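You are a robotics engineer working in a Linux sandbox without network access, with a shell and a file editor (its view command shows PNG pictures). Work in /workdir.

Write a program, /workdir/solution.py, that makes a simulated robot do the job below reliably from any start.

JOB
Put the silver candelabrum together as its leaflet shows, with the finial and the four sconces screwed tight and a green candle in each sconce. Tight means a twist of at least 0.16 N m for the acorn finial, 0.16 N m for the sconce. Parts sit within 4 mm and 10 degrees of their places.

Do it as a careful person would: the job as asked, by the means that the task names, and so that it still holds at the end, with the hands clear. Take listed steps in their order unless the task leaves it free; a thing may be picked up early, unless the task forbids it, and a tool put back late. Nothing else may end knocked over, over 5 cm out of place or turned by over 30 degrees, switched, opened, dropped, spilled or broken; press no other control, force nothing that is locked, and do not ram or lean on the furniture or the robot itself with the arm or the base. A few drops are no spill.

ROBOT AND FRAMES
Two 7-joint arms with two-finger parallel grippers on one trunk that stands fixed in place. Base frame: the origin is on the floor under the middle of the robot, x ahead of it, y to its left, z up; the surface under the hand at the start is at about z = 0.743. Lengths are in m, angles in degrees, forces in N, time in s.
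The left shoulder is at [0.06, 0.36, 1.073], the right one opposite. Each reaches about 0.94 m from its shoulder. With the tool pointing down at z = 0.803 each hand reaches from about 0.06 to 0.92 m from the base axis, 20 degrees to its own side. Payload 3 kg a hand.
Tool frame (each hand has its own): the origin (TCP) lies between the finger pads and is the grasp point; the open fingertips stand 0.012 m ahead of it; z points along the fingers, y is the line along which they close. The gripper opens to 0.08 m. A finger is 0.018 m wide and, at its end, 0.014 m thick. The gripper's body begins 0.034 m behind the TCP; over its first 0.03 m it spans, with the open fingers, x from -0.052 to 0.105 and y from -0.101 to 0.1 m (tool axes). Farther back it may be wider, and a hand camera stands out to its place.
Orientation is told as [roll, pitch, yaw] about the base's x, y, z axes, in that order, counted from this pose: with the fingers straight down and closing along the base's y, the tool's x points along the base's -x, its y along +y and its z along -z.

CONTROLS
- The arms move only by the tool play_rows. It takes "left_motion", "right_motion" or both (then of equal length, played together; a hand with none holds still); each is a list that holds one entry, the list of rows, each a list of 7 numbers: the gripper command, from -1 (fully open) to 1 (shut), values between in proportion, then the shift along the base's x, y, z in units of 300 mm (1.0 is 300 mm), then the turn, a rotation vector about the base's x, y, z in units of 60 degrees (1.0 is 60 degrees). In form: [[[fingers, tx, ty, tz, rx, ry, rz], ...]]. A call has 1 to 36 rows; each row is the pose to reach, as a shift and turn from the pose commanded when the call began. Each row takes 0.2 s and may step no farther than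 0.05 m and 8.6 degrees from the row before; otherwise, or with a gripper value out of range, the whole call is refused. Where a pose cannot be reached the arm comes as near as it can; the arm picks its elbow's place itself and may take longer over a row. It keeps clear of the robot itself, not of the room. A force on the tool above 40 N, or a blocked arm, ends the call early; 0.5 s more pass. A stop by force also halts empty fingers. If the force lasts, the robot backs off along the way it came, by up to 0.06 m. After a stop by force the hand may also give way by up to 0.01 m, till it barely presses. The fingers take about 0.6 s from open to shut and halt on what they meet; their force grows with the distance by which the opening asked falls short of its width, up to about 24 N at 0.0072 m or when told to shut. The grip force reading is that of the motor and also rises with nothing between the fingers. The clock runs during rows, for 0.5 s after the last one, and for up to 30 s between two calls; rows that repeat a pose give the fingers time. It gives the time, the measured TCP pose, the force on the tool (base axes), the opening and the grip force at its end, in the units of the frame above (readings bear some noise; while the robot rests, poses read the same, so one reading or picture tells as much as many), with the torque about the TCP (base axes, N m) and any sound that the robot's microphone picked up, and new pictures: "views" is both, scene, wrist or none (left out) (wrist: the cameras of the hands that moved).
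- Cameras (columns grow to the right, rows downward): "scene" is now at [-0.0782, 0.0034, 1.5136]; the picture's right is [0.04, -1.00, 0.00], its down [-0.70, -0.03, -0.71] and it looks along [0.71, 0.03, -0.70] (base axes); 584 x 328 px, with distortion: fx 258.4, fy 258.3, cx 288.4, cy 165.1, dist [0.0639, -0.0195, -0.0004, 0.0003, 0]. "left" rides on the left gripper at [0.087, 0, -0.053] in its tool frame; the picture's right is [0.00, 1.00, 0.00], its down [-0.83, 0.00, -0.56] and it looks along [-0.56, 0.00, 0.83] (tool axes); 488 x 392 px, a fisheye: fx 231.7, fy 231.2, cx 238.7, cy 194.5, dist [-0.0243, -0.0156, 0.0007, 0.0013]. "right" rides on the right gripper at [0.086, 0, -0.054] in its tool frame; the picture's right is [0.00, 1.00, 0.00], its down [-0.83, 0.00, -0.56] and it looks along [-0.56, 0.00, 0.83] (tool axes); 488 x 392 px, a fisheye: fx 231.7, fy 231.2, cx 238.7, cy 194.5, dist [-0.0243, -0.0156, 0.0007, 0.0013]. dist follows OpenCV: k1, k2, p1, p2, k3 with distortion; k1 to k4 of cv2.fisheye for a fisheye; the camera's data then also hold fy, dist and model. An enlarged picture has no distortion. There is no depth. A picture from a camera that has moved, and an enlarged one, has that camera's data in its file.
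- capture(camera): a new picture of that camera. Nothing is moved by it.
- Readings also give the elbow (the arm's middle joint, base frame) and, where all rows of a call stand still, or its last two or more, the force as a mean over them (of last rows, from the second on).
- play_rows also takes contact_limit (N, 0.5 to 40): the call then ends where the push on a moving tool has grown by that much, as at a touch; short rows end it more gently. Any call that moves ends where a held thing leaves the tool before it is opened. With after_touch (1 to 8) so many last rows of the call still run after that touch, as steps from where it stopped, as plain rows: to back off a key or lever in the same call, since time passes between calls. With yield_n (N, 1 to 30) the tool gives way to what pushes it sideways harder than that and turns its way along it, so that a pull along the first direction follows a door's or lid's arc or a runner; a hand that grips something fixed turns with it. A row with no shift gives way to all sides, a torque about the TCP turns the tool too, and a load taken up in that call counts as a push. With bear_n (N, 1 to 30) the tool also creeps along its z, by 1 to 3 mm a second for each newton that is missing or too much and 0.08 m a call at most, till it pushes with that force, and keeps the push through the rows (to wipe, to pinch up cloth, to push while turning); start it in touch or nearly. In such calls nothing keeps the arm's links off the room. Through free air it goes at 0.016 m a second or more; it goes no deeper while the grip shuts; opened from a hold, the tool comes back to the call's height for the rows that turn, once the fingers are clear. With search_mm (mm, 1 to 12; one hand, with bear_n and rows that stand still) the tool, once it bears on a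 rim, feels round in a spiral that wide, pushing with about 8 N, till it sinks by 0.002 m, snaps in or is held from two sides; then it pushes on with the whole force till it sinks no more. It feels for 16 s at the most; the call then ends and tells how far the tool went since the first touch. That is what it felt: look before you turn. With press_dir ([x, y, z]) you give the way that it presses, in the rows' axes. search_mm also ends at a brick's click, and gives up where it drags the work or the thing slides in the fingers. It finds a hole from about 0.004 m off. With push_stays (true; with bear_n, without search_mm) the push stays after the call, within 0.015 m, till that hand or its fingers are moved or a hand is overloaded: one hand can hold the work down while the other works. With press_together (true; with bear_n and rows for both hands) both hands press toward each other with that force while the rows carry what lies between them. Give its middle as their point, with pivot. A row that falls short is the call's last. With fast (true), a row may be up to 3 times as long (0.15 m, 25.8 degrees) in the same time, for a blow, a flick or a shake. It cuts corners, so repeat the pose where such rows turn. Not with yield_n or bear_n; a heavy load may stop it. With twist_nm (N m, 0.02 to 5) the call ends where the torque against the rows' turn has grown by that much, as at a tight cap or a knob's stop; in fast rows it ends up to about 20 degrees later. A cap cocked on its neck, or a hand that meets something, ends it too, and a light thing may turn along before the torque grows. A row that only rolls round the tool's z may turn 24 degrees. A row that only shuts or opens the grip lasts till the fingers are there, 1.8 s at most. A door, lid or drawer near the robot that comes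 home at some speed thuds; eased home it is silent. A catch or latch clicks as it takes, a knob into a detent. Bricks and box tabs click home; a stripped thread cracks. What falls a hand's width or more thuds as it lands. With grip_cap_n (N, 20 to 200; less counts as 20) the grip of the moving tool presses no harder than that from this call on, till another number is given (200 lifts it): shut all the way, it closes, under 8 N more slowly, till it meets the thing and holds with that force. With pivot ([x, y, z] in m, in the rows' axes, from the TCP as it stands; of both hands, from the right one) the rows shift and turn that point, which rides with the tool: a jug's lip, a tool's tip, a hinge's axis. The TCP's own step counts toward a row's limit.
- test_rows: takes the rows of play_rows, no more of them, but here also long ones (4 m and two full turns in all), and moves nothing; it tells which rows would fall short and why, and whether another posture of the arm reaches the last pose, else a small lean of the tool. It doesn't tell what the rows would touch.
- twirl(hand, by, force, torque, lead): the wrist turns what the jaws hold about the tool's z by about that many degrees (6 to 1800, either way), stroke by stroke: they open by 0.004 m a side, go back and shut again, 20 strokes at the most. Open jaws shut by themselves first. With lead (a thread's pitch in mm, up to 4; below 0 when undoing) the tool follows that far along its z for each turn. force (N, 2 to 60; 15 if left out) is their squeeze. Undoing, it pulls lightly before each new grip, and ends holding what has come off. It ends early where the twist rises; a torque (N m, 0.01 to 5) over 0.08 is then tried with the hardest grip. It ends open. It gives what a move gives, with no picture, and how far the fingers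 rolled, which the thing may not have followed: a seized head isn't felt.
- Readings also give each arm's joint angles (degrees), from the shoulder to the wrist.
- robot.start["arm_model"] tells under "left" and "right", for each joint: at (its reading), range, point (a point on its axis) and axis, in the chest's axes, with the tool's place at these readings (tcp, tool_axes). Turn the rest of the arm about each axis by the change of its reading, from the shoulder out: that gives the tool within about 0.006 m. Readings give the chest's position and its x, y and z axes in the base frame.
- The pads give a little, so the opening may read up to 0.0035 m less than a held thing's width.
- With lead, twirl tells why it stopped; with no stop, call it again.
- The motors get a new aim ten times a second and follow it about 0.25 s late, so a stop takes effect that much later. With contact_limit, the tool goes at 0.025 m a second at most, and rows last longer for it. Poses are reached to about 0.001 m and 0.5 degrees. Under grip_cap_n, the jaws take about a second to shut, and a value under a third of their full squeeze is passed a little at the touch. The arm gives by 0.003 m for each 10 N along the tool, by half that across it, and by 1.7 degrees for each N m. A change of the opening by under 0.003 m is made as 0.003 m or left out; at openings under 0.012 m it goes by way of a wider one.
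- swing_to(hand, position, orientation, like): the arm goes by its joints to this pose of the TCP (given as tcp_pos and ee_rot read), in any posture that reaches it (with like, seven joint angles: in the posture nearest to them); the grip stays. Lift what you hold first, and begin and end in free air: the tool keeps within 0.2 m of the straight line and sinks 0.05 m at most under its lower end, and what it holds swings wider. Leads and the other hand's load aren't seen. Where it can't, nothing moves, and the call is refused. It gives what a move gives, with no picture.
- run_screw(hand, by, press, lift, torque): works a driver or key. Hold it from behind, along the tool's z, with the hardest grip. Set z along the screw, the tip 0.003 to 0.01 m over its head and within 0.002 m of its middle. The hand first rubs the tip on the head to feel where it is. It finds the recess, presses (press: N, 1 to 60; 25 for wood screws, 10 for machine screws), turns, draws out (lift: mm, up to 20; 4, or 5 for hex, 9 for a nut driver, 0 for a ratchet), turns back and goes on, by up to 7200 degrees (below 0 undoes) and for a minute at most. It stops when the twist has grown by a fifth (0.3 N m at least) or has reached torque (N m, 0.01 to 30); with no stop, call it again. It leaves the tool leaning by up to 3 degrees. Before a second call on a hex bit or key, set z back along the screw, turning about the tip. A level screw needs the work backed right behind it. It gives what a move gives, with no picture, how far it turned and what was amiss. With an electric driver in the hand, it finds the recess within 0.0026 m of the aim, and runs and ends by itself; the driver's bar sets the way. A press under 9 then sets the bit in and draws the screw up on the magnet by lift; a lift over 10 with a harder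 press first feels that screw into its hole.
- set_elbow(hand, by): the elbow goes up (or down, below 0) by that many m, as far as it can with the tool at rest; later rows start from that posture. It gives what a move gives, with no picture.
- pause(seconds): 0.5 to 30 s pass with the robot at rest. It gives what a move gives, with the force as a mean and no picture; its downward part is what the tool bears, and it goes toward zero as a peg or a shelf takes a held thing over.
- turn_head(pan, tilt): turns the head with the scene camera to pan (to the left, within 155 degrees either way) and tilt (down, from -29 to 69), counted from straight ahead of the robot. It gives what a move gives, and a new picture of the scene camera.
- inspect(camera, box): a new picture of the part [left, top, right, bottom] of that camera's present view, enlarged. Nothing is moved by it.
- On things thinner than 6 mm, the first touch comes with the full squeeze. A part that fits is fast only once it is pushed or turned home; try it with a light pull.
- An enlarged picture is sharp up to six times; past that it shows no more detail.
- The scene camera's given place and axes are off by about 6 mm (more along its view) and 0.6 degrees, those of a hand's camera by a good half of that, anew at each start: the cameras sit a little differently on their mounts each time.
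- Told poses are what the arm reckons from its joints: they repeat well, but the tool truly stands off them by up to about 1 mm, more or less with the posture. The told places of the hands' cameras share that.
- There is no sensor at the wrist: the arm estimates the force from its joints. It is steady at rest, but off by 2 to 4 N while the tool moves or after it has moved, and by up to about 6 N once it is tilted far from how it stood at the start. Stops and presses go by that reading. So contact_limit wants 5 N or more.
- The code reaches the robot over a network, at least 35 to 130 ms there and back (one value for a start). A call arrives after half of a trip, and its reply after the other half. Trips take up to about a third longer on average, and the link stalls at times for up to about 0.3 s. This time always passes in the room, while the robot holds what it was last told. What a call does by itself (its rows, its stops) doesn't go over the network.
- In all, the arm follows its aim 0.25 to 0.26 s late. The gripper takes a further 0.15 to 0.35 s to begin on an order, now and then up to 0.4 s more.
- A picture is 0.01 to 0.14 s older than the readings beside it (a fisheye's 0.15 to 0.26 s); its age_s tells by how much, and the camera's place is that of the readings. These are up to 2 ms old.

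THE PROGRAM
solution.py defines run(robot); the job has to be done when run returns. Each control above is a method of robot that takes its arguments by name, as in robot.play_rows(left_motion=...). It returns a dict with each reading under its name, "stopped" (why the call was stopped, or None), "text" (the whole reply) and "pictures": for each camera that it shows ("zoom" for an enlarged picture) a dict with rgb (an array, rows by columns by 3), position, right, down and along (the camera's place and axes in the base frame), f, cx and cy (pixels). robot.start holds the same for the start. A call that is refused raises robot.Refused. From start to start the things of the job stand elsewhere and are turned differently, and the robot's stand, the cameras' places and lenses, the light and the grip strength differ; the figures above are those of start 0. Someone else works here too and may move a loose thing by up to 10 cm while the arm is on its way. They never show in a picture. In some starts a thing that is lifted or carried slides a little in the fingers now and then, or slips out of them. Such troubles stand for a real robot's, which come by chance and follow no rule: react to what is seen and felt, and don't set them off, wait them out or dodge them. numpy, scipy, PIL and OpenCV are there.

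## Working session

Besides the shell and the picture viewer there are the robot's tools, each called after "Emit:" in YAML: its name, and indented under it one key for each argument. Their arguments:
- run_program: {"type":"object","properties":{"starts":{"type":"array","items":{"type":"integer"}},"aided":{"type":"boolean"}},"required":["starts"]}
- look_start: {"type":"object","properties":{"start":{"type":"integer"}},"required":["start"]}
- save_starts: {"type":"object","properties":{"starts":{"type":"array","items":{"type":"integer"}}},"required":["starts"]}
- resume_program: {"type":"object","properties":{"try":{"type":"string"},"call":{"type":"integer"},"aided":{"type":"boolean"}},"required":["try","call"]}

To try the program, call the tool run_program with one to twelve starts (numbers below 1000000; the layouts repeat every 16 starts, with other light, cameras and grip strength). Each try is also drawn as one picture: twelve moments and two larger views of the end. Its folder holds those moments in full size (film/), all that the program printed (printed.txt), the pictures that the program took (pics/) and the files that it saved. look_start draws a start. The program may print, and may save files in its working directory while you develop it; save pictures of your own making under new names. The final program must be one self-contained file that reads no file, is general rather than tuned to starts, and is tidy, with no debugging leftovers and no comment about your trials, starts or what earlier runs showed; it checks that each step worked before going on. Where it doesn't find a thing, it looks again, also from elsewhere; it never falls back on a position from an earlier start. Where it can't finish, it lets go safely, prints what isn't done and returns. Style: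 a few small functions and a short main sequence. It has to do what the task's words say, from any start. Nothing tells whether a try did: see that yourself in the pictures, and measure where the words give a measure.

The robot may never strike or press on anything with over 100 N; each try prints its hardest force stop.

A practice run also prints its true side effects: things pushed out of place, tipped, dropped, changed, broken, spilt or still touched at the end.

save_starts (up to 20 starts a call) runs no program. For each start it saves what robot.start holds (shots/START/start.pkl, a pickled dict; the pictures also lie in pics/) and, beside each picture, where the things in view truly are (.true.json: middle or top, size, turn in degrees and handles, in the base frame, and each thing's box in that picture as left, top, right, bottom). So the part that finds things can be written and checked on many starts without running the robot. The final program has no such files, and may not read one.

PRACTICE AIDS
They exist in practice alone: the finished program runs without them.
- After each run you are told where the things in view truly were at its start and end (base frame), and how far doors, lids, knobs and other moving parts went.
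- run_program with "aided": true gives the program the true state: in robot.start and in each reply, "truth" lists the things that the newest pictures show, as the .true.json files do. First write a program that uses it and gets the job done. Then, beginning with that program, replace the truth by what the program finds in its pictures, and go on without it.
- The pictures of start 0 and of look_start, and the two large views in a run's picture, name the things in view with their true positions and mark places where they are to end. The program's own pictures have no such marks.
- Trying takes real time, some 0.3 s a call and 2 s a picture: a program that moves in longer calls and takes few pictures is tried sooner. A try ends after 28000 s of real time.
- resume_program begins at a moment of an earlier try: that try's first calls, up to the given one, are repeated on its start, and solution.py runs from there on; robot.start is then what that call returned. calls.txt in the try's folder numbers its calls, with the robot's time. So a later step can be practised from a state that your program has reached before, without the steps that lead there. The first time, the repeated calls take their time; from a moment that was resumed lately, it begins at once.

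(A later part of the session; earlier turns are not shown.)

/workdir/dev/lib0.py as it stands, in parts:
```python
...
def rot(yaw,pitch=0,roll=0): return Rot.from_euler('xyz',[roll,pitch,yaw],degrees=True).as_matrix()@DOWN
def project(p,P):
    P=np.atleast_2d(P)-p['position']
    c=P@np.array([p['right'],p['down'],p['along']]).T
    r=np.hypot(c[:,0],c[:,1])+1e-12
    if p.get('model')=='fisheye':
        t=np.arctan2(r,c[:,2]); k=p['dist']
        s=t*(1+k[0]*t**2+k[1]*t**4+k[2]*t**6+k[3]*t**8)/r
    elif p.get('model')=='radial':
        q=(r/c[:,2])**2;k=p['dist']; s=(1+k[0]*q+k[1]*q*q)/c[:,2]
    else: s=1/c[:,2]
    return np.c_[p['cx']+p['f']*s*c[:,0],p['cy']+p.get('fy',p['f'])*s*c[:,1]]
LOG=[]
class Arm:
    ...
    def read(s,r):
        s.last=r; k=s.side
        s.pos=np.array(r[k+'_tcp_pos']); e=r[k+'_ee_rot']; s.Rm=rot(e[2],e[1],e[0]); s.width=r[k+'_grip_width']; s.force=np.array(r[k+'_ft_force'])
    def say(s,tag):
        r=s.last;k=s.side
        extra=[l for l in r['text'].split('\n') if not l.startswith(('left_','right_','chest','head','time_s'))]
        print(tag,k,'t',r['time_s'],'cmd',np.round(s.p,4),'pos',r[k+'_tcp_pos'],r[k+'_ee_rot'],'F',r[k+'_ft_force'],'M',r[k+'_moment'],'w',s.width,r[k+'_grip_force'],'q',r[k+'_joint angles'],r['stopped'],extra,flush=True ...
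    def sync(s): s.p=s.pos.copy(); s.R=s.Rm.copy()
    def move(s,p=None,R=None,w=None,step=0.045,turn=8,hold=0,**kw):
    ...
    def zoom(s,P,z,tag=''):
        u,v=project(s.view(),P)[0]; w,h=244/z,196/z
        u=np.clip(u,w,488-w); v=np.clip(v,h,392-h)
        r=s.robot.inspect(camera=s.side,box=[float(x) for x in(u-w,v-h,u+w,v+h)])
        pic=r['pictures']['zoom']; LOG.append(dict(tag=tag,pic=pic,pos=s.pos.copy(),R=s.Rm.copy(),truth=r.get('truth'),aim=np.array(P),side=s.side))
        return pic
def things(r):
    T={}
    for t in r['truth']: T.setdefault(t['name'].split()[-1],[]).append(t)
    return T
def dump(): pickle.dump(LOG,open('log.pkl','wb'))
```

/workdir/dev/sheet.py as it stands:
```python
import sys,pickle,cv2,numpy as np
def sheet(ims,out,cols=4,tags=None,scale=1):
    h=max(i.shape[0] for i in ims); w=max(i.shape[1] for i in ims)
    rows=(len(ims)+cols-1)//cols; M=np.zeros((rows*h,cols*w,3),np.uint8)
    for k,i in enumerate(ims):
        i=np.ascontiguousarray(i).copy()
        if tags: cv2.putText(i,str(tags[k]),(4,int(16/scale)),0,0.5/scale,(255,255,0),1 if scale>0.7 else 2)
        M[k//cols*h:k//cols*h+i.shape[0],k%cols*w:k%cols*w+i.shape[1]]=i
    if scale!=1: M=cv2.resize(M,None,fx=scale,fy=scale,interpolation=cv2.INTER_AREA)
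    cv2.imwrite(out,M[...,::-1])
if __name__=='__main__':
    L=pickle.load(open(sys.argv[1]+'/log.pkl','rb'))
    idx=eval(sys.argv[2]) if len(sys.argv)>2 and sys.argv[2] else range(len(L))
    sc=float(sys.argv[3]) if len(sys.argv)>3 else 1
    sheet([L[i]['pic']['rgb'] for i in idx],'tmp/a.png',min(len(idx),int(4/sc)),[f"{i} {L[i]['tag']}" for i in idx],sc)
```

View /workdir/tmp/a.png

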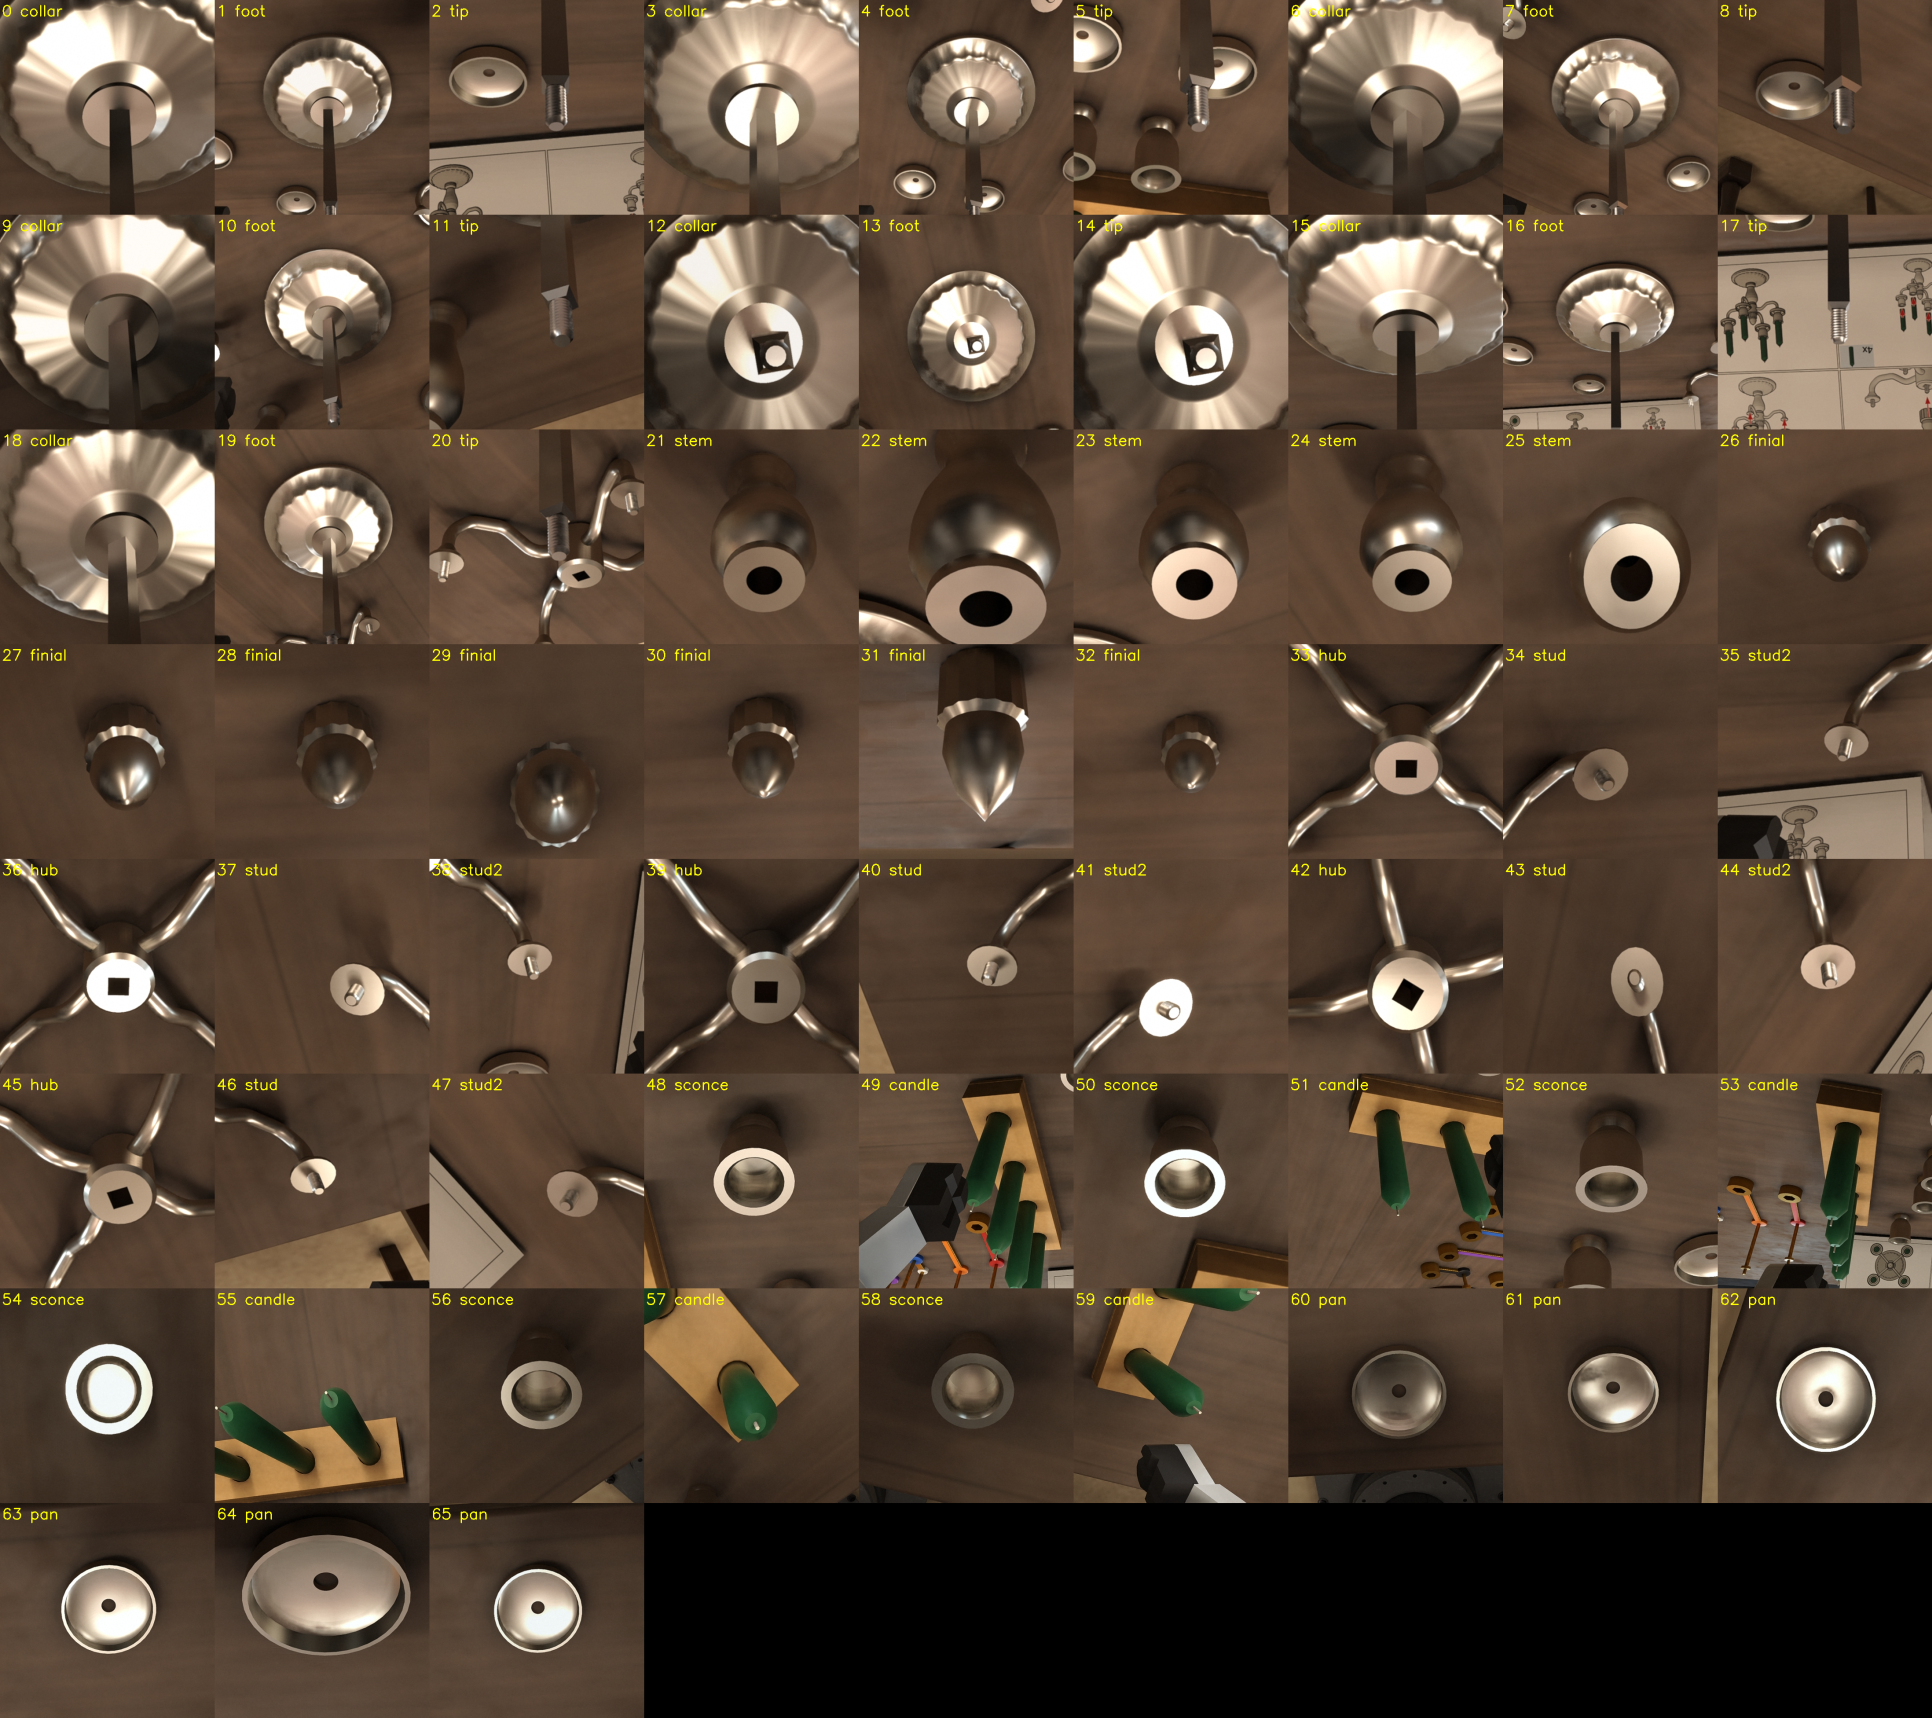

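```bash
cd /workdir; cat > dev/meas.py <<'EOF'
import sys; sys.path.insert(0,'dev')
from lib0 import *
from sheet import sheet
from scipy.optimize import least_squares
from scipy.ndimage import map_coordinates
L=pickle.load(open('runs/004_start1/log.pkl','rb'))+pickle.load(open('runs/003_start1/log.pkl','rb'))
def corr(p,x):
    A=np.array([p['right'],p['down'],p['along']]).T
    q=dict(p); q['position']=p['position']+A@x[:3]*1e-3; A=A@Rot.from_rotvec(x[3:],degrees=True).as_matrix()
    q['right'],q['down'],q['along']=A.T; return q
def ortho(p,c,half,res):
    g=np.arange(-half,half+res/2,res); X,Y=np.meshgrid(g,g)
    uv=project(p,np.c_[X.ravel(),Y.ravel(),0*X.ravel()]+c).astype(np.float32).reshape(len(g),len(g),2)
    return cv2.remap(p['rgb'],uv,None,cv2.INTER_LINEAR,borderMode=cv2.BORDER_REPLICATE),g
def ring_search(p,c,r,sign):
    res=2e-4; im,g=ortho(p,c,r+0.015,res); I=cv2.GaussianBlur(np.log(im.mean(2)+10).astype(np.float32),(0,0),1.5)
    gx,gy=cv2.Sobel(I,-1,1,0)/8,cv2.Sobel(I,-1,0,1)/8; m=np.hypot(gx,gy)+0.02; gx/=m; gy/=m
    best=(-1,)
    for rr in r*np.linspace(.85,1.15,16):
        k=int(rr/res)+4; Y,X=np.mgrid[-k:k+1,-k:k+1]; D=np.hypot(X,Y)+1e-9; W=np.exp(-(D-rr/res)**2/2); W/=W.sum()
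        S=-sign*(cv2.filter2D(gx,-1,W*X/D)+cv2.filter2D(gy,-1,W*Y/D)); j,i=np.unravel_index(S.argmax(),S.shape)
        if S.max()>best[0]: best=(S.max(),c+[g[i],g[j],0],rr)
    return best
A=np.linspace(0,2*np.pi,60,endpoint=False); U=np.c_[np.cos(A),np.sin(A),0*A]; Tn=np.c_[-np.sin(A),np.cos(A),0*A]
def edgepts(p,c,r,sign,k=4):
    uv=project(p,c+r*U); t=project(p,c+r*U+1e-5*Tn)-uv; n=np.c_[-t[:,1],t[:,0]]; n/=np.linalg.norm(n,axis=1)[:,None]
    s=np.arange(-k,k+.01,.25); P=uv[:,None]+s[None,:,None]*n[:,None]
    I=cv2.GaussianBlur(p['rgb'].mean(2),(0,0),1); v=map_coordinates(I,[P[...,1],P[...,0]],order=3,mode='nearest'); d=-sign*np.gradient(v,axis=1)
    j=d.argmax(1); ok=(j>0)&(j<len(s)-1)&(d.max(1)>0.5)
    return (uv+s[j][:,None]*n)[ok]
def plane(p,uv,z):
    d=(uv[:,:1]-p['cx'])/p['f']*p['right']+(uv[:,1:]-p['cy'])/p['f']*p['down']+p['along']
    return p['position']+d*((z-p['position'][2])/d[:,2])[:,None]
z0=0.741
F={'left':[('stem',[.602,.221,.07],.013,1),('stem',[.602,.221,.07],.0056,-1),('collar',[.702,.118,.03],.015,1),('hub',[.775,.286,.03],.013,1),('stud',[.7145,.3485,.038],.01,1),('stud2',[.8355,.2235,.038],.01,1),('tip',[.702,.118,.141],.002,1),('foot',[.702,.118,.005],.059,1)],
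'right':[('sconce',[.6,-.106,.038],.015,1),('sconce',[.6,-.106,.038],.011,-1),('pan',[.564,.035,.01],.024,1),('pan',[.564,.035,.002],.0038,-1)]}
CAL={}
for side,fs in F.items():
    obs=[]
    for k,(tag,c,r,sg) in enumerate(fs):
        for i,l in enumerate(L):
            if l['tag']==tag:
                sc,cc,rr=ring_search(l['pic'],np.array(c)+[0,0,z0],r,sg)
                if sc>0.35: obs.append((k,i,edgepts(l['pic'],cc,rr,sg)))
    x0=np.r_[np.zeros(6),np.array([[c[0],c[1],c[2]+z0,r] for _,c,r,_ in fs]).ravel()*1e3]
    def res(x,split=False):
        out=[]
        for k,i,uv in obs:
            q=x[6+4*k:10+4*k]*1e-3; P=plane(corr(L[i]['pic'],x[:6]),uv,q[2]); out.append((np.hypot(*(P[:,:2]-q[:2]).T)-q[3])*1e3)
        return out if split else np.concatenate(out)
    s=least_squares(res,x0,loss='soft_l1',f_scale=0.3); s=least_squares(res,s.x,loss='cauchy',f_scale=0.15)
    print(side,s.x[:6].round(2)); CAL[side]=s.x[:6]
    for k,f in enumerate(fs): print(f[0],(s.x[6+4*k:10+4*k]-[0,0,741,0]).round(2),[(o[1],round(float(np.median(abs(r))),2)) for o,r in zip(obs,res(s.x,True)) if o[0]==k])
for l in L: l['pic']=corr(l['pic'],CAL[l['side']])
pickle.dump(L,open('tmp/cal1.pkl','wb'))
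EOF
python3 dev/meas.py
```

```text
left [-6.4  -3.42 -5.46  0.16  0.21  0.09]
stem [602.22 219.7   70.27  14.01] [(21, 0.02), (22, 0.02), (23, 0.04), (24, 0.07), (25, 0.05), (67, 0.49)]
stem [602.23 219.7   70.28   6.09] [(21, 0.02), (22, 0.02), (23, 0.04), (24, 0.09), (25, 0.06), (67, 0.5)]
collar [701.12 117.39  30.3   15.05] [(0, 0.2), (3, 0.03), (6, 0.05), (9, 0.11), (12, 0.03), (15, 0.21), (73, 0.24)]
hub [774.36 285.16  30.34  13.  ] [(33, 0.09), (36, 0.11), (39, 2.1), (42, 0.02), (45, 0.03), (69, 0.29)]
stud [715.11 345.78  36.29  11.02] [(34, 0.19), (37, 0.14), (40, 0.08), (43, 0.06), (46, 0.08), (70, 0.06)]
stud2 [833.66 224.39  36.26  11.01] [(35, 0.11), (38, 0.07), (41, 0.13), (44, 0.05), (47, 0.04)]
tip [694.81 133.78 141.65  18.03] [(2, 1.33), (5, 1.49), (8, 1.15), (11, 1.27), (14, 1.31), (17, 1.02), (20, 1.39), (72, 0.96)]
foot [701.46 117.47   7.9   59.36] [(1, 0.19), (4, 0.11), (7, 0.2), (10, 0.18), (13, 0.15), (16, 0.17), (19, 0.14), (71, 0.28)]
right [-0.6   5.15 -0.97  0.38 -0.37  0.77]
sconce [ 600.09 -106.68   37.46   15.94] [(48, 0.27), (50, 0.22), (52, 0.21), (54, 0.12), (56, 0.05), (58, 0.11), (74, 0.04)]
sconce [ 600.1  -106.69   37.45   11.88] [(48, 0.26), (50, 0.22), (52, 0.2), (54, 0.12), (56, 0.05), (58, 0.16), (74, 0.04)]
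pan [563.97  34.17   9.52  23.92] [(60, 0.02), (61, 0.07), (62, 0.09), (63, 0.06), (64, 0.14), (65, 0.11), (75, 0.05)]
pan [563.95  34.15   1.57   3.72] [(60, 0.02), (61, 0.1), (62, 0.09), (63, 0.05), (64, 0.15), (65, 0.11), (75, 0.04)]
```

```bash
cd /workdir; cat > dev/meas2.py <<'EOF'
import sys; sys.path.insert(0,'dev')
from lib0 import *
from sheet import sheet
L=pickle.load(open('tmp/cal1.pkl','rb'))
def side(i,c,zlo,span):
    p=L[i]['pic']; c=np.array([*c,0.7413]); d=c-p['position']; d[2]=0; d/=np.linalg.norm(d); u=np.array([d[1],-d[0],0])
    N=600; s=(np.arange(N)-N/2)*span/N; z=zlo+span-np.arange(N)*span/N; S,Z=np.meshgrid(s,z)
    uv=project(p,c+S.reshape(-1,1)*u*1e-3+Z.reshape(-1,1)*[0,0,1e-3]).astype(np.float32).reshape(N,N,2)
    im=cv2.remap(p['rgb'],uv,None,cv2.INTER_CUBIC); im=(255*(im/255.)**0.6).astype(np.uint8); o=im.copy()
    st=5 if span>35 else 2
    for v in range(-200,200,st):
        x=int(round(N/2+v*N/span)); cv2.line(o,(x,0),(x,N),(0,255,255),1); y=int(round((zlo+span-v)*N/span)); cv2.line(o,(0,y),(N,y),(0,255,255),1); cv2.putText(im,str(v),(2,y),0,.4,(0,255,255))
    return cv2.addWeighted(im,.8,o,.2,0)
ims=[side(31,[.572,.321],-5,50),side(66,[.572,.321],-5,50),side(67,[.6022,.2197],-10,90),side(17,[.7013,.1174],115,30),side(70,[.7151,.3458],22,30),side(74,[.6001,-.1067],-10,60),side(76,[.655,-.1787],60,50),side(76,[.655,-.1787],-10,120),side(69,[.7744,.2852],-12,55)]
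sheet(ims,'tmp/a.png',3)
EOF
python3 dev/meas2.py
```

```text
(no output)
```

View /workdir/tmp/a.png

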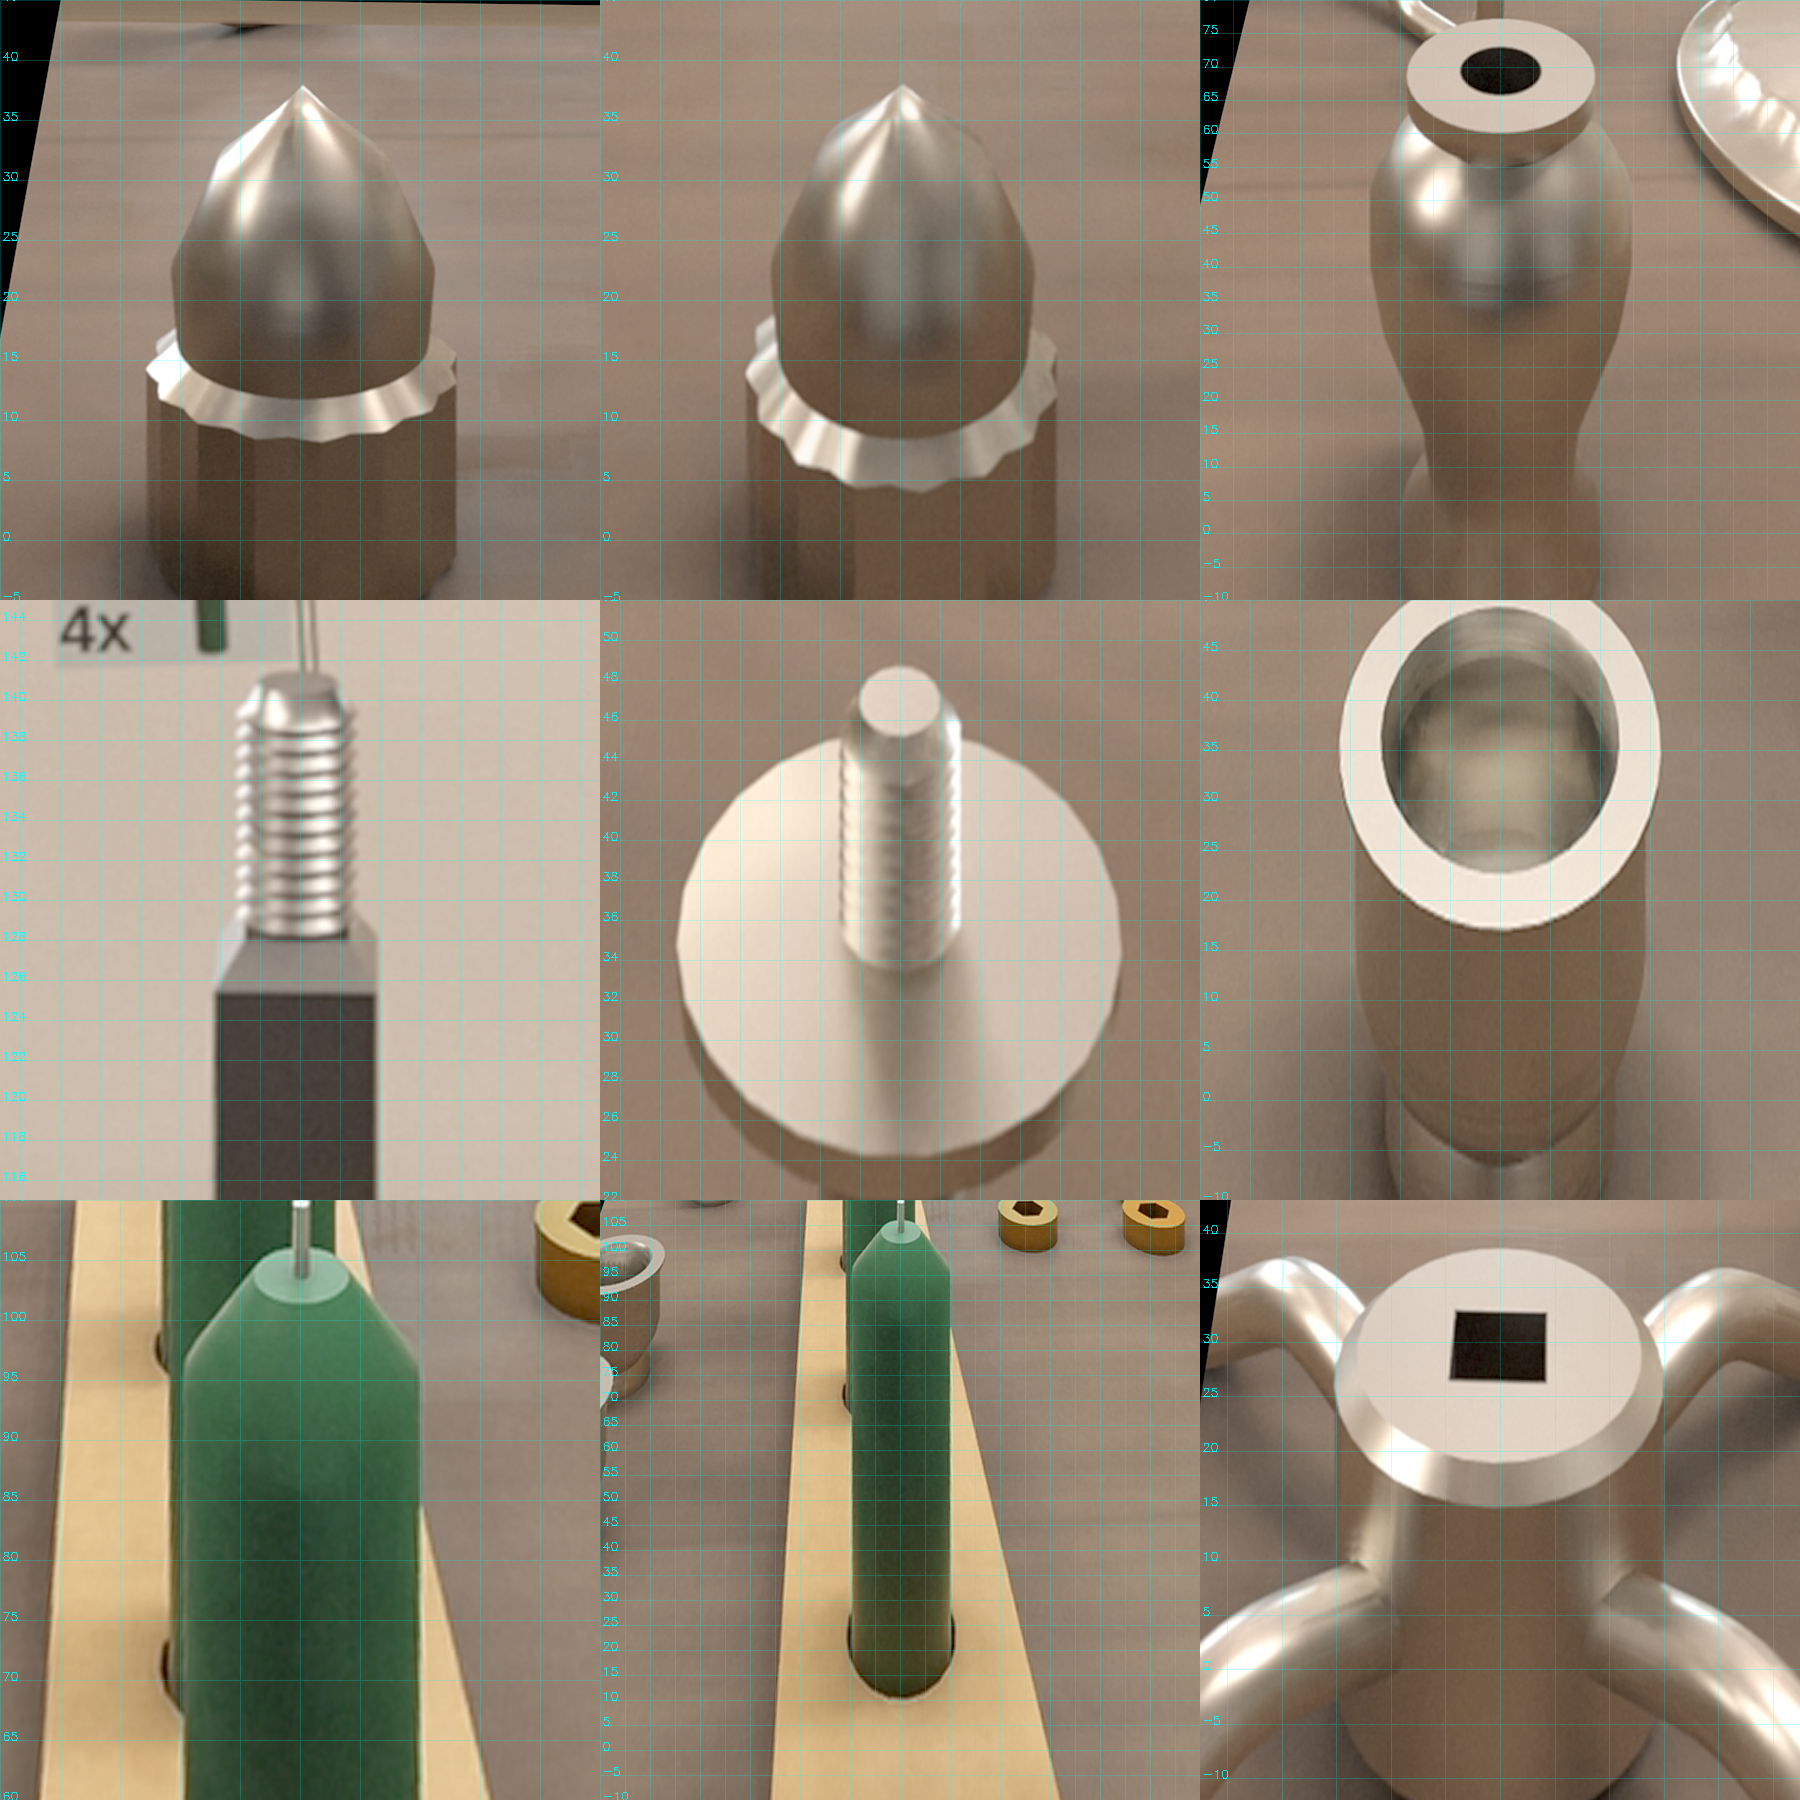

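```bash
cd /workdir; cat > dev/e3.py <<'EOF'
def run(robot):
    T=things(robot.start); z0=0.7413
    L=Arm(robot,'left'); Rr=Arm(robot,'right')
    def P(xy,h): return np.array([xy[0],xy[1],z0+h])
    def snap(tag,p,z=4,names=()):
        L.zoom(p,z,tag)
        for t in LOG[-1]['truth'] or []:
            if t['name'].split()[-1] in names: print('   TRUE',t['name'],t['centre'],t['yaw'],t['tilt'],t['foot_top_z'])
        u,v=project(robot.start['pictures']['scene'],p)[0]
        r=robot.inspect(camera='scene',box=[u-45,v-25,u+45,v+25]); LOG.append(dict(tag=tag,pic=r['pictures']['zoom']))
    Rr.move([0.45,-0.45,1.05])
    foot=[.7013,.1174]; stem=[.6022,.2197]; hub=[.7744,.2852]; fin=[.572,.321]
    L.move(P(foot,.22),rot(0),w=0.04); L.move(P(foot,.115),hold=2); L.say('at rod')
    L.move(w=0); L.say('grip'); L.move(P(foot,.125),step=.005,hold=4); L.say('lifted'); snap('foot',P(foot,.1),3,['foot'])
    foot=[.69,.14]
    L.move(P(foot,.125),step=.02,hold=4); L.say('moved'); L.move(P(foot,.115),step=.005,hold=4); L.say('down')
    L.move(w=0.04); L.say('open'); snap('foot',P(foot,.1),3,['foot']); L.move(P(foot,.25))
    R=rot(30,35)
    L.move(P(stem,.25),R,w=0.065); L.move(P(stem,.046),hold=2); L.say('at stem'); L.move(w=0); L.say('grip'); snap('stem',P(stem,.05),4,['stem'])
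    L.move(P(stem,.046+.16),hold=2); L.say('lift'); L.move(P(foot,.046+.16));L.move(P(foot,.046+.146),hold=2); snap('stem',L.pos-[0,0,.02],3,['stem','foot'])
    L.move(P(foot,.046+.03),contact_limit=6,hold=2); L.say('inserted'); snap('stem',L.pos,3,['stem','foot'])
    L.move(w=0.06); L.move(L.p+[0,0,.15]); 
    R=rot(-0.7)
    L.move(P(hub,.2),R,w=0.045); L.move(P(hub,.03),hold=2); L.say('at hub'); L.move(w=0); L.say('grip'); snap('hub',L.pos,4,['branch'])
    L.move(P(hub,.03+.16),hold=2); L.say('lift'); L.move(P(foot,.03+.16),rot(0)); L.move(P(foot,.03+.146),hold=2); snap('hub',L.pos-[0,0,.02],3,['branch','foot'])
    L.move(P(foot,.03+.10),contact_limit=6,hold=2); L.say('inserted'); snap('hub',L.pos,3,['branch','stem','foot'])
    L.move(w=0.045); L.move(L.p+[0,0,.1]);
    L.move(P(fin,.23),w=0.05); L.move(P(fin,.0135),hold=2); L.say('at finial'); L.move(w=0); L.say('grip'); snap('finial',L.pos,5,['finial'])
    L.move(P(fin,.2),hold=2); L.move(P(foot,.2)); L.move(P(foot,.0135+.146),hold=2);L.say('over'); snap('finial',L.pos,5,['finial','foot','branch'])
    L.move(P(foot,.0135+.13),contact_limit=5,step=0.001,hold=2); L.say('touch'); snap('finial',L.pos,5,['finial','foot','branch'])
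    for i in range(4):
        t=time.time()
        L.read(robot.twirl(hand='left',by=1800,force=15,torque=0.22,lead=1)); L.sync(); L.say('twirl'); print(time.time()-t); snap('finial',L.pos,5,['finial','foot','branch'])
        if i and 'twist' in L.last['text']: break
    dump()
EOF
cat dev/lib0.py dev/e3.py > solution.py
```

```text
(no output)
```

Emit:
run_program:
  starts: [1]
  aided: true

```text
start 1: the program ran to its end; ended at 91 s after 69 calls; force stops 2, the hardest at 101 N; side effects: none; picture: runs/005_start1/film.png
truly, at the start (base frame, m): candelabrum foot middle [0.702, 0.118, 0.811], turned -90.0 degrees; baluster stem middle [0.602, 0.221, 0.776], turned -75.0 degrees; four-armed branch middle [0.775, 0.286, 0.763], turned -91.0 degrees; drip pan middle [0.564, 0.035, 0.746], turned -100.0 degrees; green candle middle [0.655, -0.178, 0.796], turned -84.0 degrees; drip pan middle [0.68, -0.009, 0.746], turned -95.0 degrees; green candle middle [0.715, -0.172, 0.796], turned -84.0 degrees; drip pan middle [0.765, -0.005, 0.746], turned -76.0 degrees; green candle middle [0.775, -0.166, 0.796], turned -84.0 degrees; drip pan middle [0.849, 0.082, 0.746], turned -122.0 degrees; green candle middle [0.834, -0.16, 0.796], turned -84.0 degrees; acorn finial middle [0.572, 0.322, 0.76], turned -93.0 degrees; sconce middle [0.6, -0.106, 0.76], turned -77.0 degrees; sconce middle [0.697, -0.086, 0.76], turned -96.0 degrees; sconce middle [0.752, -0.081, 0.76], turned -48.0 degrees; sconce middle [0.867, -0.085, 0.76], turned -76.0 degrees
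truly, at the end (base frame, m): candelabrum foot middle [0.683, 0.094, 0.811], turned -95.0 degrees; baluster stem middle [0.707, 0.186, 0.758], turned 3.0 degrees; four-armed branch middle [0.777, 0.292, 0.763], turned -102.0 degrees; drip pan middle [0.564, 0.035, 0.746], turned -100.0 degrees; green candle middle [0.655, -0.178, 0.796], turned -84.0 degrees; drip pan middle [0.68, -0.009, 0.746], turned -95.0 degrees; green candle middle [0.715, -0.172, 0.796], turned -84.0 degrees; drip pan middle [0.765, -0.005, 0.746], turned -76.0 degrees; green candle middle [0.775, -0.166, 0.796], turned -84.0 degrees; drip pan middle [0.849, 0.082, 0.746], turned -122.0 degrees; green candle middle [0.834, -0.16, 0.796], turned -84.0 degrees; acorn finial middle [0.584, 0.156, 0.753], turned 9.0 degrees; sconce middle [0.6, -0.106, 0.76], turned -77.0 degrees; sconce middle [0.697, -0.086, 0.76], turned -96.0 degrees; sconce middle [0.752, -0.081, 0.76], turned -48.0 degrees; sconce middle [0.867, -0.085, 0.76], turned -76.0 degrees
candelabrum foot [0.683, 0.094, 0.811] -95.0 0 [0.741, 0.882]
   TRUE four-armed branch [0.777, 0.292, 0.763] -102.0 0 [0.738, 0.788]
   TRUE acorn finial [0.69, 0.141, 0.891] -93.0 0 [0.872, 0.91]
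twirl left t 84.2 cmd [0.69   0.1402 0.8811] pos [0.69, 0.1402, 0.8811] [0.1, -0.1, -60.1] F [-0.1, 0.3, 0.6] M [0.03, 0.07, -0.12] w 0.0 0.0 q [6.6, 34.3, 14.3, 99.7, -10.9, 47.1, -34.2] the grip shut on nothing ['heard: thud', 'stops so far: 2, the hardest at 101 N', 'fingers rolled: 240.0', 'strokes: 2', 'stopped: the grip shut on nothing']
16.595547914505005
   TRUE candelabrum foot [0.683, 0.094, 0.811] -95.0 0 [0.741, 0.882]
   TRUE four-armed branch [0.777, 0.292, 0.763] -102.0 0 [0.738, 0.788]
   TRUE acorn finial [0.584, 0.156, 0.753] 9.0 90 [0.736, 0.771]
twirl left t 86.3 cmd [0.69   0.1403 0.8811] pos [0.69, 0.1403, 0.8811] [0.1, -0.1, -60.1] F [-0.2, 0.3, 0.7] M [0.02, 0.06, -0.12] w 0.0 0.0 q [6.6, 34.3, 14.3, 99.7, -10.9, 47.1, -34.2] the jaws are shut, and hold nothing ['stops so far: 2, the hardest at 101 N', 'fingers rolled: 0.0', 'strokes: 0', 'stopped: the jaws are shut, and hold nothing']
1.0501749515533447
   TRUE candelabrum foot [0.683, 0.094, 0.811] -95.0 0 [0.741, 0.882]
   TRUE four-armed branch [0.777, 0.292, 0.763] -102.0 0 [0.738, 0.788]
   TRUE acorn finial [0.584, 0.156, 0.753] 9.0 90 [0.736, 0.771]
twirl left t 88.5 cmd [0.69   0.1403 0.8811] pos [0.69, 0.1403, 0.8811] [0.1, -0.1, -60.1] F [-0.2, 0.3, 0.7] M [0.02, 0.06, -0.12] w 0.0 0.1 q [6.6, 34.3, 14.3, 99.7, -10.9, 47.1, -34.2] the jaws are shut, and hold nothing ['stops so far: 2, the hardest at 101 N', 'fingers rolled: 0.0', 'strokes: 0', 'stopped: the jaws are shut, and hold nothing']
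1.0530178546905518
   TRUE candelabrum foot [0.683, 0.094, 0.811] -95.0 0 [0.741, 0.882]
   TRUE four-armed branch [0.777, 0.292, 0.763] -102.0 0 [0.738, 0.788]
   TRUE acorn finial [0.584, 0.156, 0.753] 9.0 90 [0.736, 0.771]
twirl left t 90.6 cmd [0.69   0.1403 0.881 ] pos [0.69, 0.1403, 0.881] [0.1, -0.1, -60.1] F [-0.2, 0.3, 0.8] M [0.02, 0.06, -0.12] w 0.0 0.1 q [6.6, 34.3, 14.3, 99.7, -10.9, 47.1, -34.2] the jaws are shut, and hold nothing ['stops so far: 2, the hardest at 101 N', 'fingers rolled: 0.0', 'strokes: 0', 'stopped: the jaws are shut, and hold nothing']
1.0824143886566162
   TRUE candelabrum foot [0.683, 0.094, 0.811] -95.0 0 [0.741, 0.882]
   TRUE four-armed branch [0.777, 0.292, 0.763] -102.0 0 [0.738, 0.788]
   TRUE acorn finial [0.584, 0.156, 0.753] 9.0 90 [0.736, 0.771]
```

```bash
cd /workdir; sed -e 's/q \[[^]]*\]//; s/"left joints allow[^"]*"//' runs/005_start1/printed.txt | head -36; python3 dev/sheet.py runs/005_start1 "range(16)" 0.8
```

```text
at rod left t 4.4 cmd [0.7014 0.117  0.8674] pos [0.7014, 0.117, 0.8674] [0.0, 0.0, -0.1] F [-1.4, 0.9, 1.1] M [-0.06, -0.14, -0.21] w 0.04 0.0  stopped in row 5 (left hand): the force on the tool passed its limit at 40 N (the readings are from after the stop); the commanded pose is now the measured one [, 'stops so far: 1, the hardest at 40 N', 'stopped in row 5 (left hand): the force on the tool passed its limit at 40 N (the readings are from after the stop); the commanded pose is now the measured one']
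grip left t 5.6 cmd [0.7014 0.117  0.8674] pos [0.7013, 0.1173, 0.8676] [0.0, 0.2, -0.1] F [-1.0, 1.2, 0.8] M [-0.1, -0.13, -0.21] w 0.0 27.5  None [, 'stops so far: 1, the hardest at 40 N']
lifted left t 7.1 cmd [0.7013 0.1174 0.8663] pos [0.7016, 0.1173, 0.867] [0.0, 0.2, -0.1] F [-1.0, 1.1, 0.9] M [-0.09, -0.13, -0.16] w 0.0 26.9  None [, 'stops so far: 1, the hardest at 40 N']
   TRUE candelabrum foot [0.684, 0.094, 0.811] -95.0 0 [0.741, 0.882]
moved left t 9.1 cmd [0.69   0.14   0.8663] pos [0.6898, 0.1407, 0.8672] [0.0, 0.2, -0.1] F [-0.4, 0.3, 0.0] M [0.03, -0.05, -0.14] w 0.0 27.1  None [, 'stops so far: 1, the hardest at 40 N']
down left t 11.0 cmd [0.69   0.14   0.8563] pos [0.69, 0.1406, 0.8571] [0.0, 0.2, -0.1] F [0.3, 0.6, 0.7] M [-0.05, -0.01, -0.04] w 0.0 26.9  None [, 'stops so far: 1, the hardest at 40 N']
open left t 12.3 cmd [0.69   0.14   0.8563] pos [0.69, 0.1409, 0.8571] [0.0, 0.2, -0.1] F [0.5, 1.2, 0.5] M [-0.05, 0.0, -0.06] w 0.0398 0.1  None [, 'stops so far: 1, the hardest at 40 N']
   TRUE candelabrum foot [0.684, 0.094, 0.811] -95.0 0 [0.741, 0.882]
at stem left t 17.5 cmd [0.6022 0.2197 0.7873] pos [0.6023, 0.2201, 0.7879] [-0.1, 35.0, 29.9] F [-2.3, 0.4, 1.9] M [0.08, -0.17, -0.13] w 0.065 0.0  None [, 'stops so far: 1, the hardest at 40 N']
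grip left t 19.2 cmd [0.6022 0.2197 0.7873] pos [0.6023, 0.2201, 0.7879] [0.0, 35.0, 29.9] F [-2.4, 0.3, 2.0] M [0.1, -0.18, -0.13] w 0.0374 35.2  None [, 'stops so far: 1, the hardest at 40 N']
   TRUE baluster stem [0.603, 0.221, 0.776] -75.0 0 [0.741, 0.811]
lift left t 21.0 cmd [0.6022 0.2197 0.9473] pos [0.6025, 0.2204, 0.9481] [0.0, 35.2, 30.0] F [-3.2, -0.5, -0.5] M [0.18, -0.12, -0.2] w 0.0374 35.1  None [, 'stops so far: 1, the hardest at 40 N']
   TRUE candelabrum foot [0.684, 0.094, 0.811] -95.0 0 [0.741, 0.882]
   TRUE baluster stem [0.691, 0.141, 0.922] -75.0 0 [0.887, 0.957]
inserted left t 29.0 cmd [0.69   0.14   0.8173] pos [0.6899, 0.1405, 0.8182] [0.0, 35.2, 29.9] F [-3.1, 0.0, 0.1] M [0.07, -0.22, 0.06] w 0.0374 35.3  None [, 'stops so far: 1, the hardest at 40 N']
   TRUE candelabrum foot [0.684, 0.094, 0.811] -95.0 0 [0.741, 0.882]
   TRUE baluster stem [0.69, 0.141, 0.806] -75.0 0 [0.771, 0.841]
at hub left t 35.2 cmd [0.7735 0.2853 0.7831] pos [0.7735, 0.2853, 0.7831] [0.1, 0.7, -0.6] F [-1.2, 0.1, 3.3] M [0.04, 0.12, -0.04] w 0.0454 0.1  stopped in row 6 (left hand): the force on the tool passed its limit at 101 N (the readings are from after the stop); the commanded pose is now the measured one [, 'stops so far: 2, the hardest at 101 N', 'stopped in row 6 (left hand): the force on the tool passed its limit at 101 N (the readings are from after the stop); the commanded pose is now the measured one']
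grip left t 36.4 cmd [0.7735 0.2853 0.7831] pos [0.7737, 0.2857, 0.7832] [-0.3, 0.7, -0.6] F [0.5, 0.7, 1.2] M [-0.05, 0.13, -0.18] w 0.0 24.9  None [, 'stops so far: 2, the hardest at 101 N']
   TRUE four-armed branch [0.777, 0.292, 0.763] -102.0 0 [0.738, 0.788]
lift left t 38.3 cmd [0.7744 0.2852 0.9313] pos [0.7749, 0.2858, 0.9317] [-0.3, 0.6, -0.6] F [0.1, -0.1, 0.1] M [0.06, 0.01, -0.13] w 0.0 25.0  None [, 'stops so far: 2, the hardest at 101 N']
   TRUE candelabrum foot [0.683, 0.094, 0.811] -95.0 0 [0.741, 0.882]
   TRUE four-armed branch [0.777, 0.292, 0.763] -102.0 0 [0.738, 0.788]
inserted left t 43.7 cmd [0.69   0.14   0.8713] pos [0.6907, 0.1404, 0.8712] [-0.2, 0.0, 0.0] F [-0.4, 0.4, 0.2] M [-0.01, 0.02, -0.07] w 0.0 25.5  None [, 'stops so far: 2, the hardest at 101 N']
   TRUE candelabrum foot [0.683, 0.094, 0.811] -95.0 0 [0.741, 0.882]
   TRUE baluster stem [0.706, 0.186, 0.758] -1.0 84 [0.729, 0.787]
   TRUE four-armed branch [0.777, 0.292, 0.763] -102.0 0 [0.738, 0.788]
at finial left t 49.8 cmd [0.572  0.321  0.7548] pos [0.5729, 0.3209, 0.7546] [-0.3, 0.0, 0.0] F [0.8, -0.1, 1.0] M [-0.03, 0.16, -0.04] w 0.05 0.0  None [, 'stops so far: 2, the hardest at 101 N']
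grip left t 51.5 cmd [0.572  0.321  0.7548] pos [0.5728, 0.3208, 0.7546] [-0.3, 0.0, 0.0] F [0.7, -0.2, 1.0] M [-0.03, 0.16, -0.04] w 0.0254 35.2  None [, 'stops so far: 2, the hardest at 101 N']
   TRUE acorn finial [0.572, 0.322, 0.76] -93.0 0 [0.741, 0.779]
over left t 56.2 cmd [0.69   0.14   0.9008] pos [0.6903, 0.1402, 0.9009] [-0.2, 0.0, 0.0] F [-0.6, -0.5, 0.1] M [0.13, -0.01, -0.16] w 0.0254 35.6  None [, 'stops so far: 2, the hardest at 101 N']
   TRUE candelabrum foot [0.683, 0.094, 0.811] -95.0 0 [0.741, 0.882]
   TRUE four-armed branch [0.777, 0.292, 0.763] -102.0 0 [0.738, 0.788]
   TRUE acorn finial [0.69, 0.141, 0.906] -93.0 0 [0.887, 0.925]
touch left t 60.5 cmd [0.69   0.14   0.8848] pos [0.6903, 0.1402, 0.8852] [-0.2, 0.0, 0.0] F [-0.3, -0.6, 0.1] M [0.1, 0.03, -0.03] w 0.0254 35.2  None [, 'stops so far: 2, the hardest at 101 N']
   TRUE candelabrum foot [0.683, 0.094, 0.811] -95.0 0 [0.741, 0.882]
```

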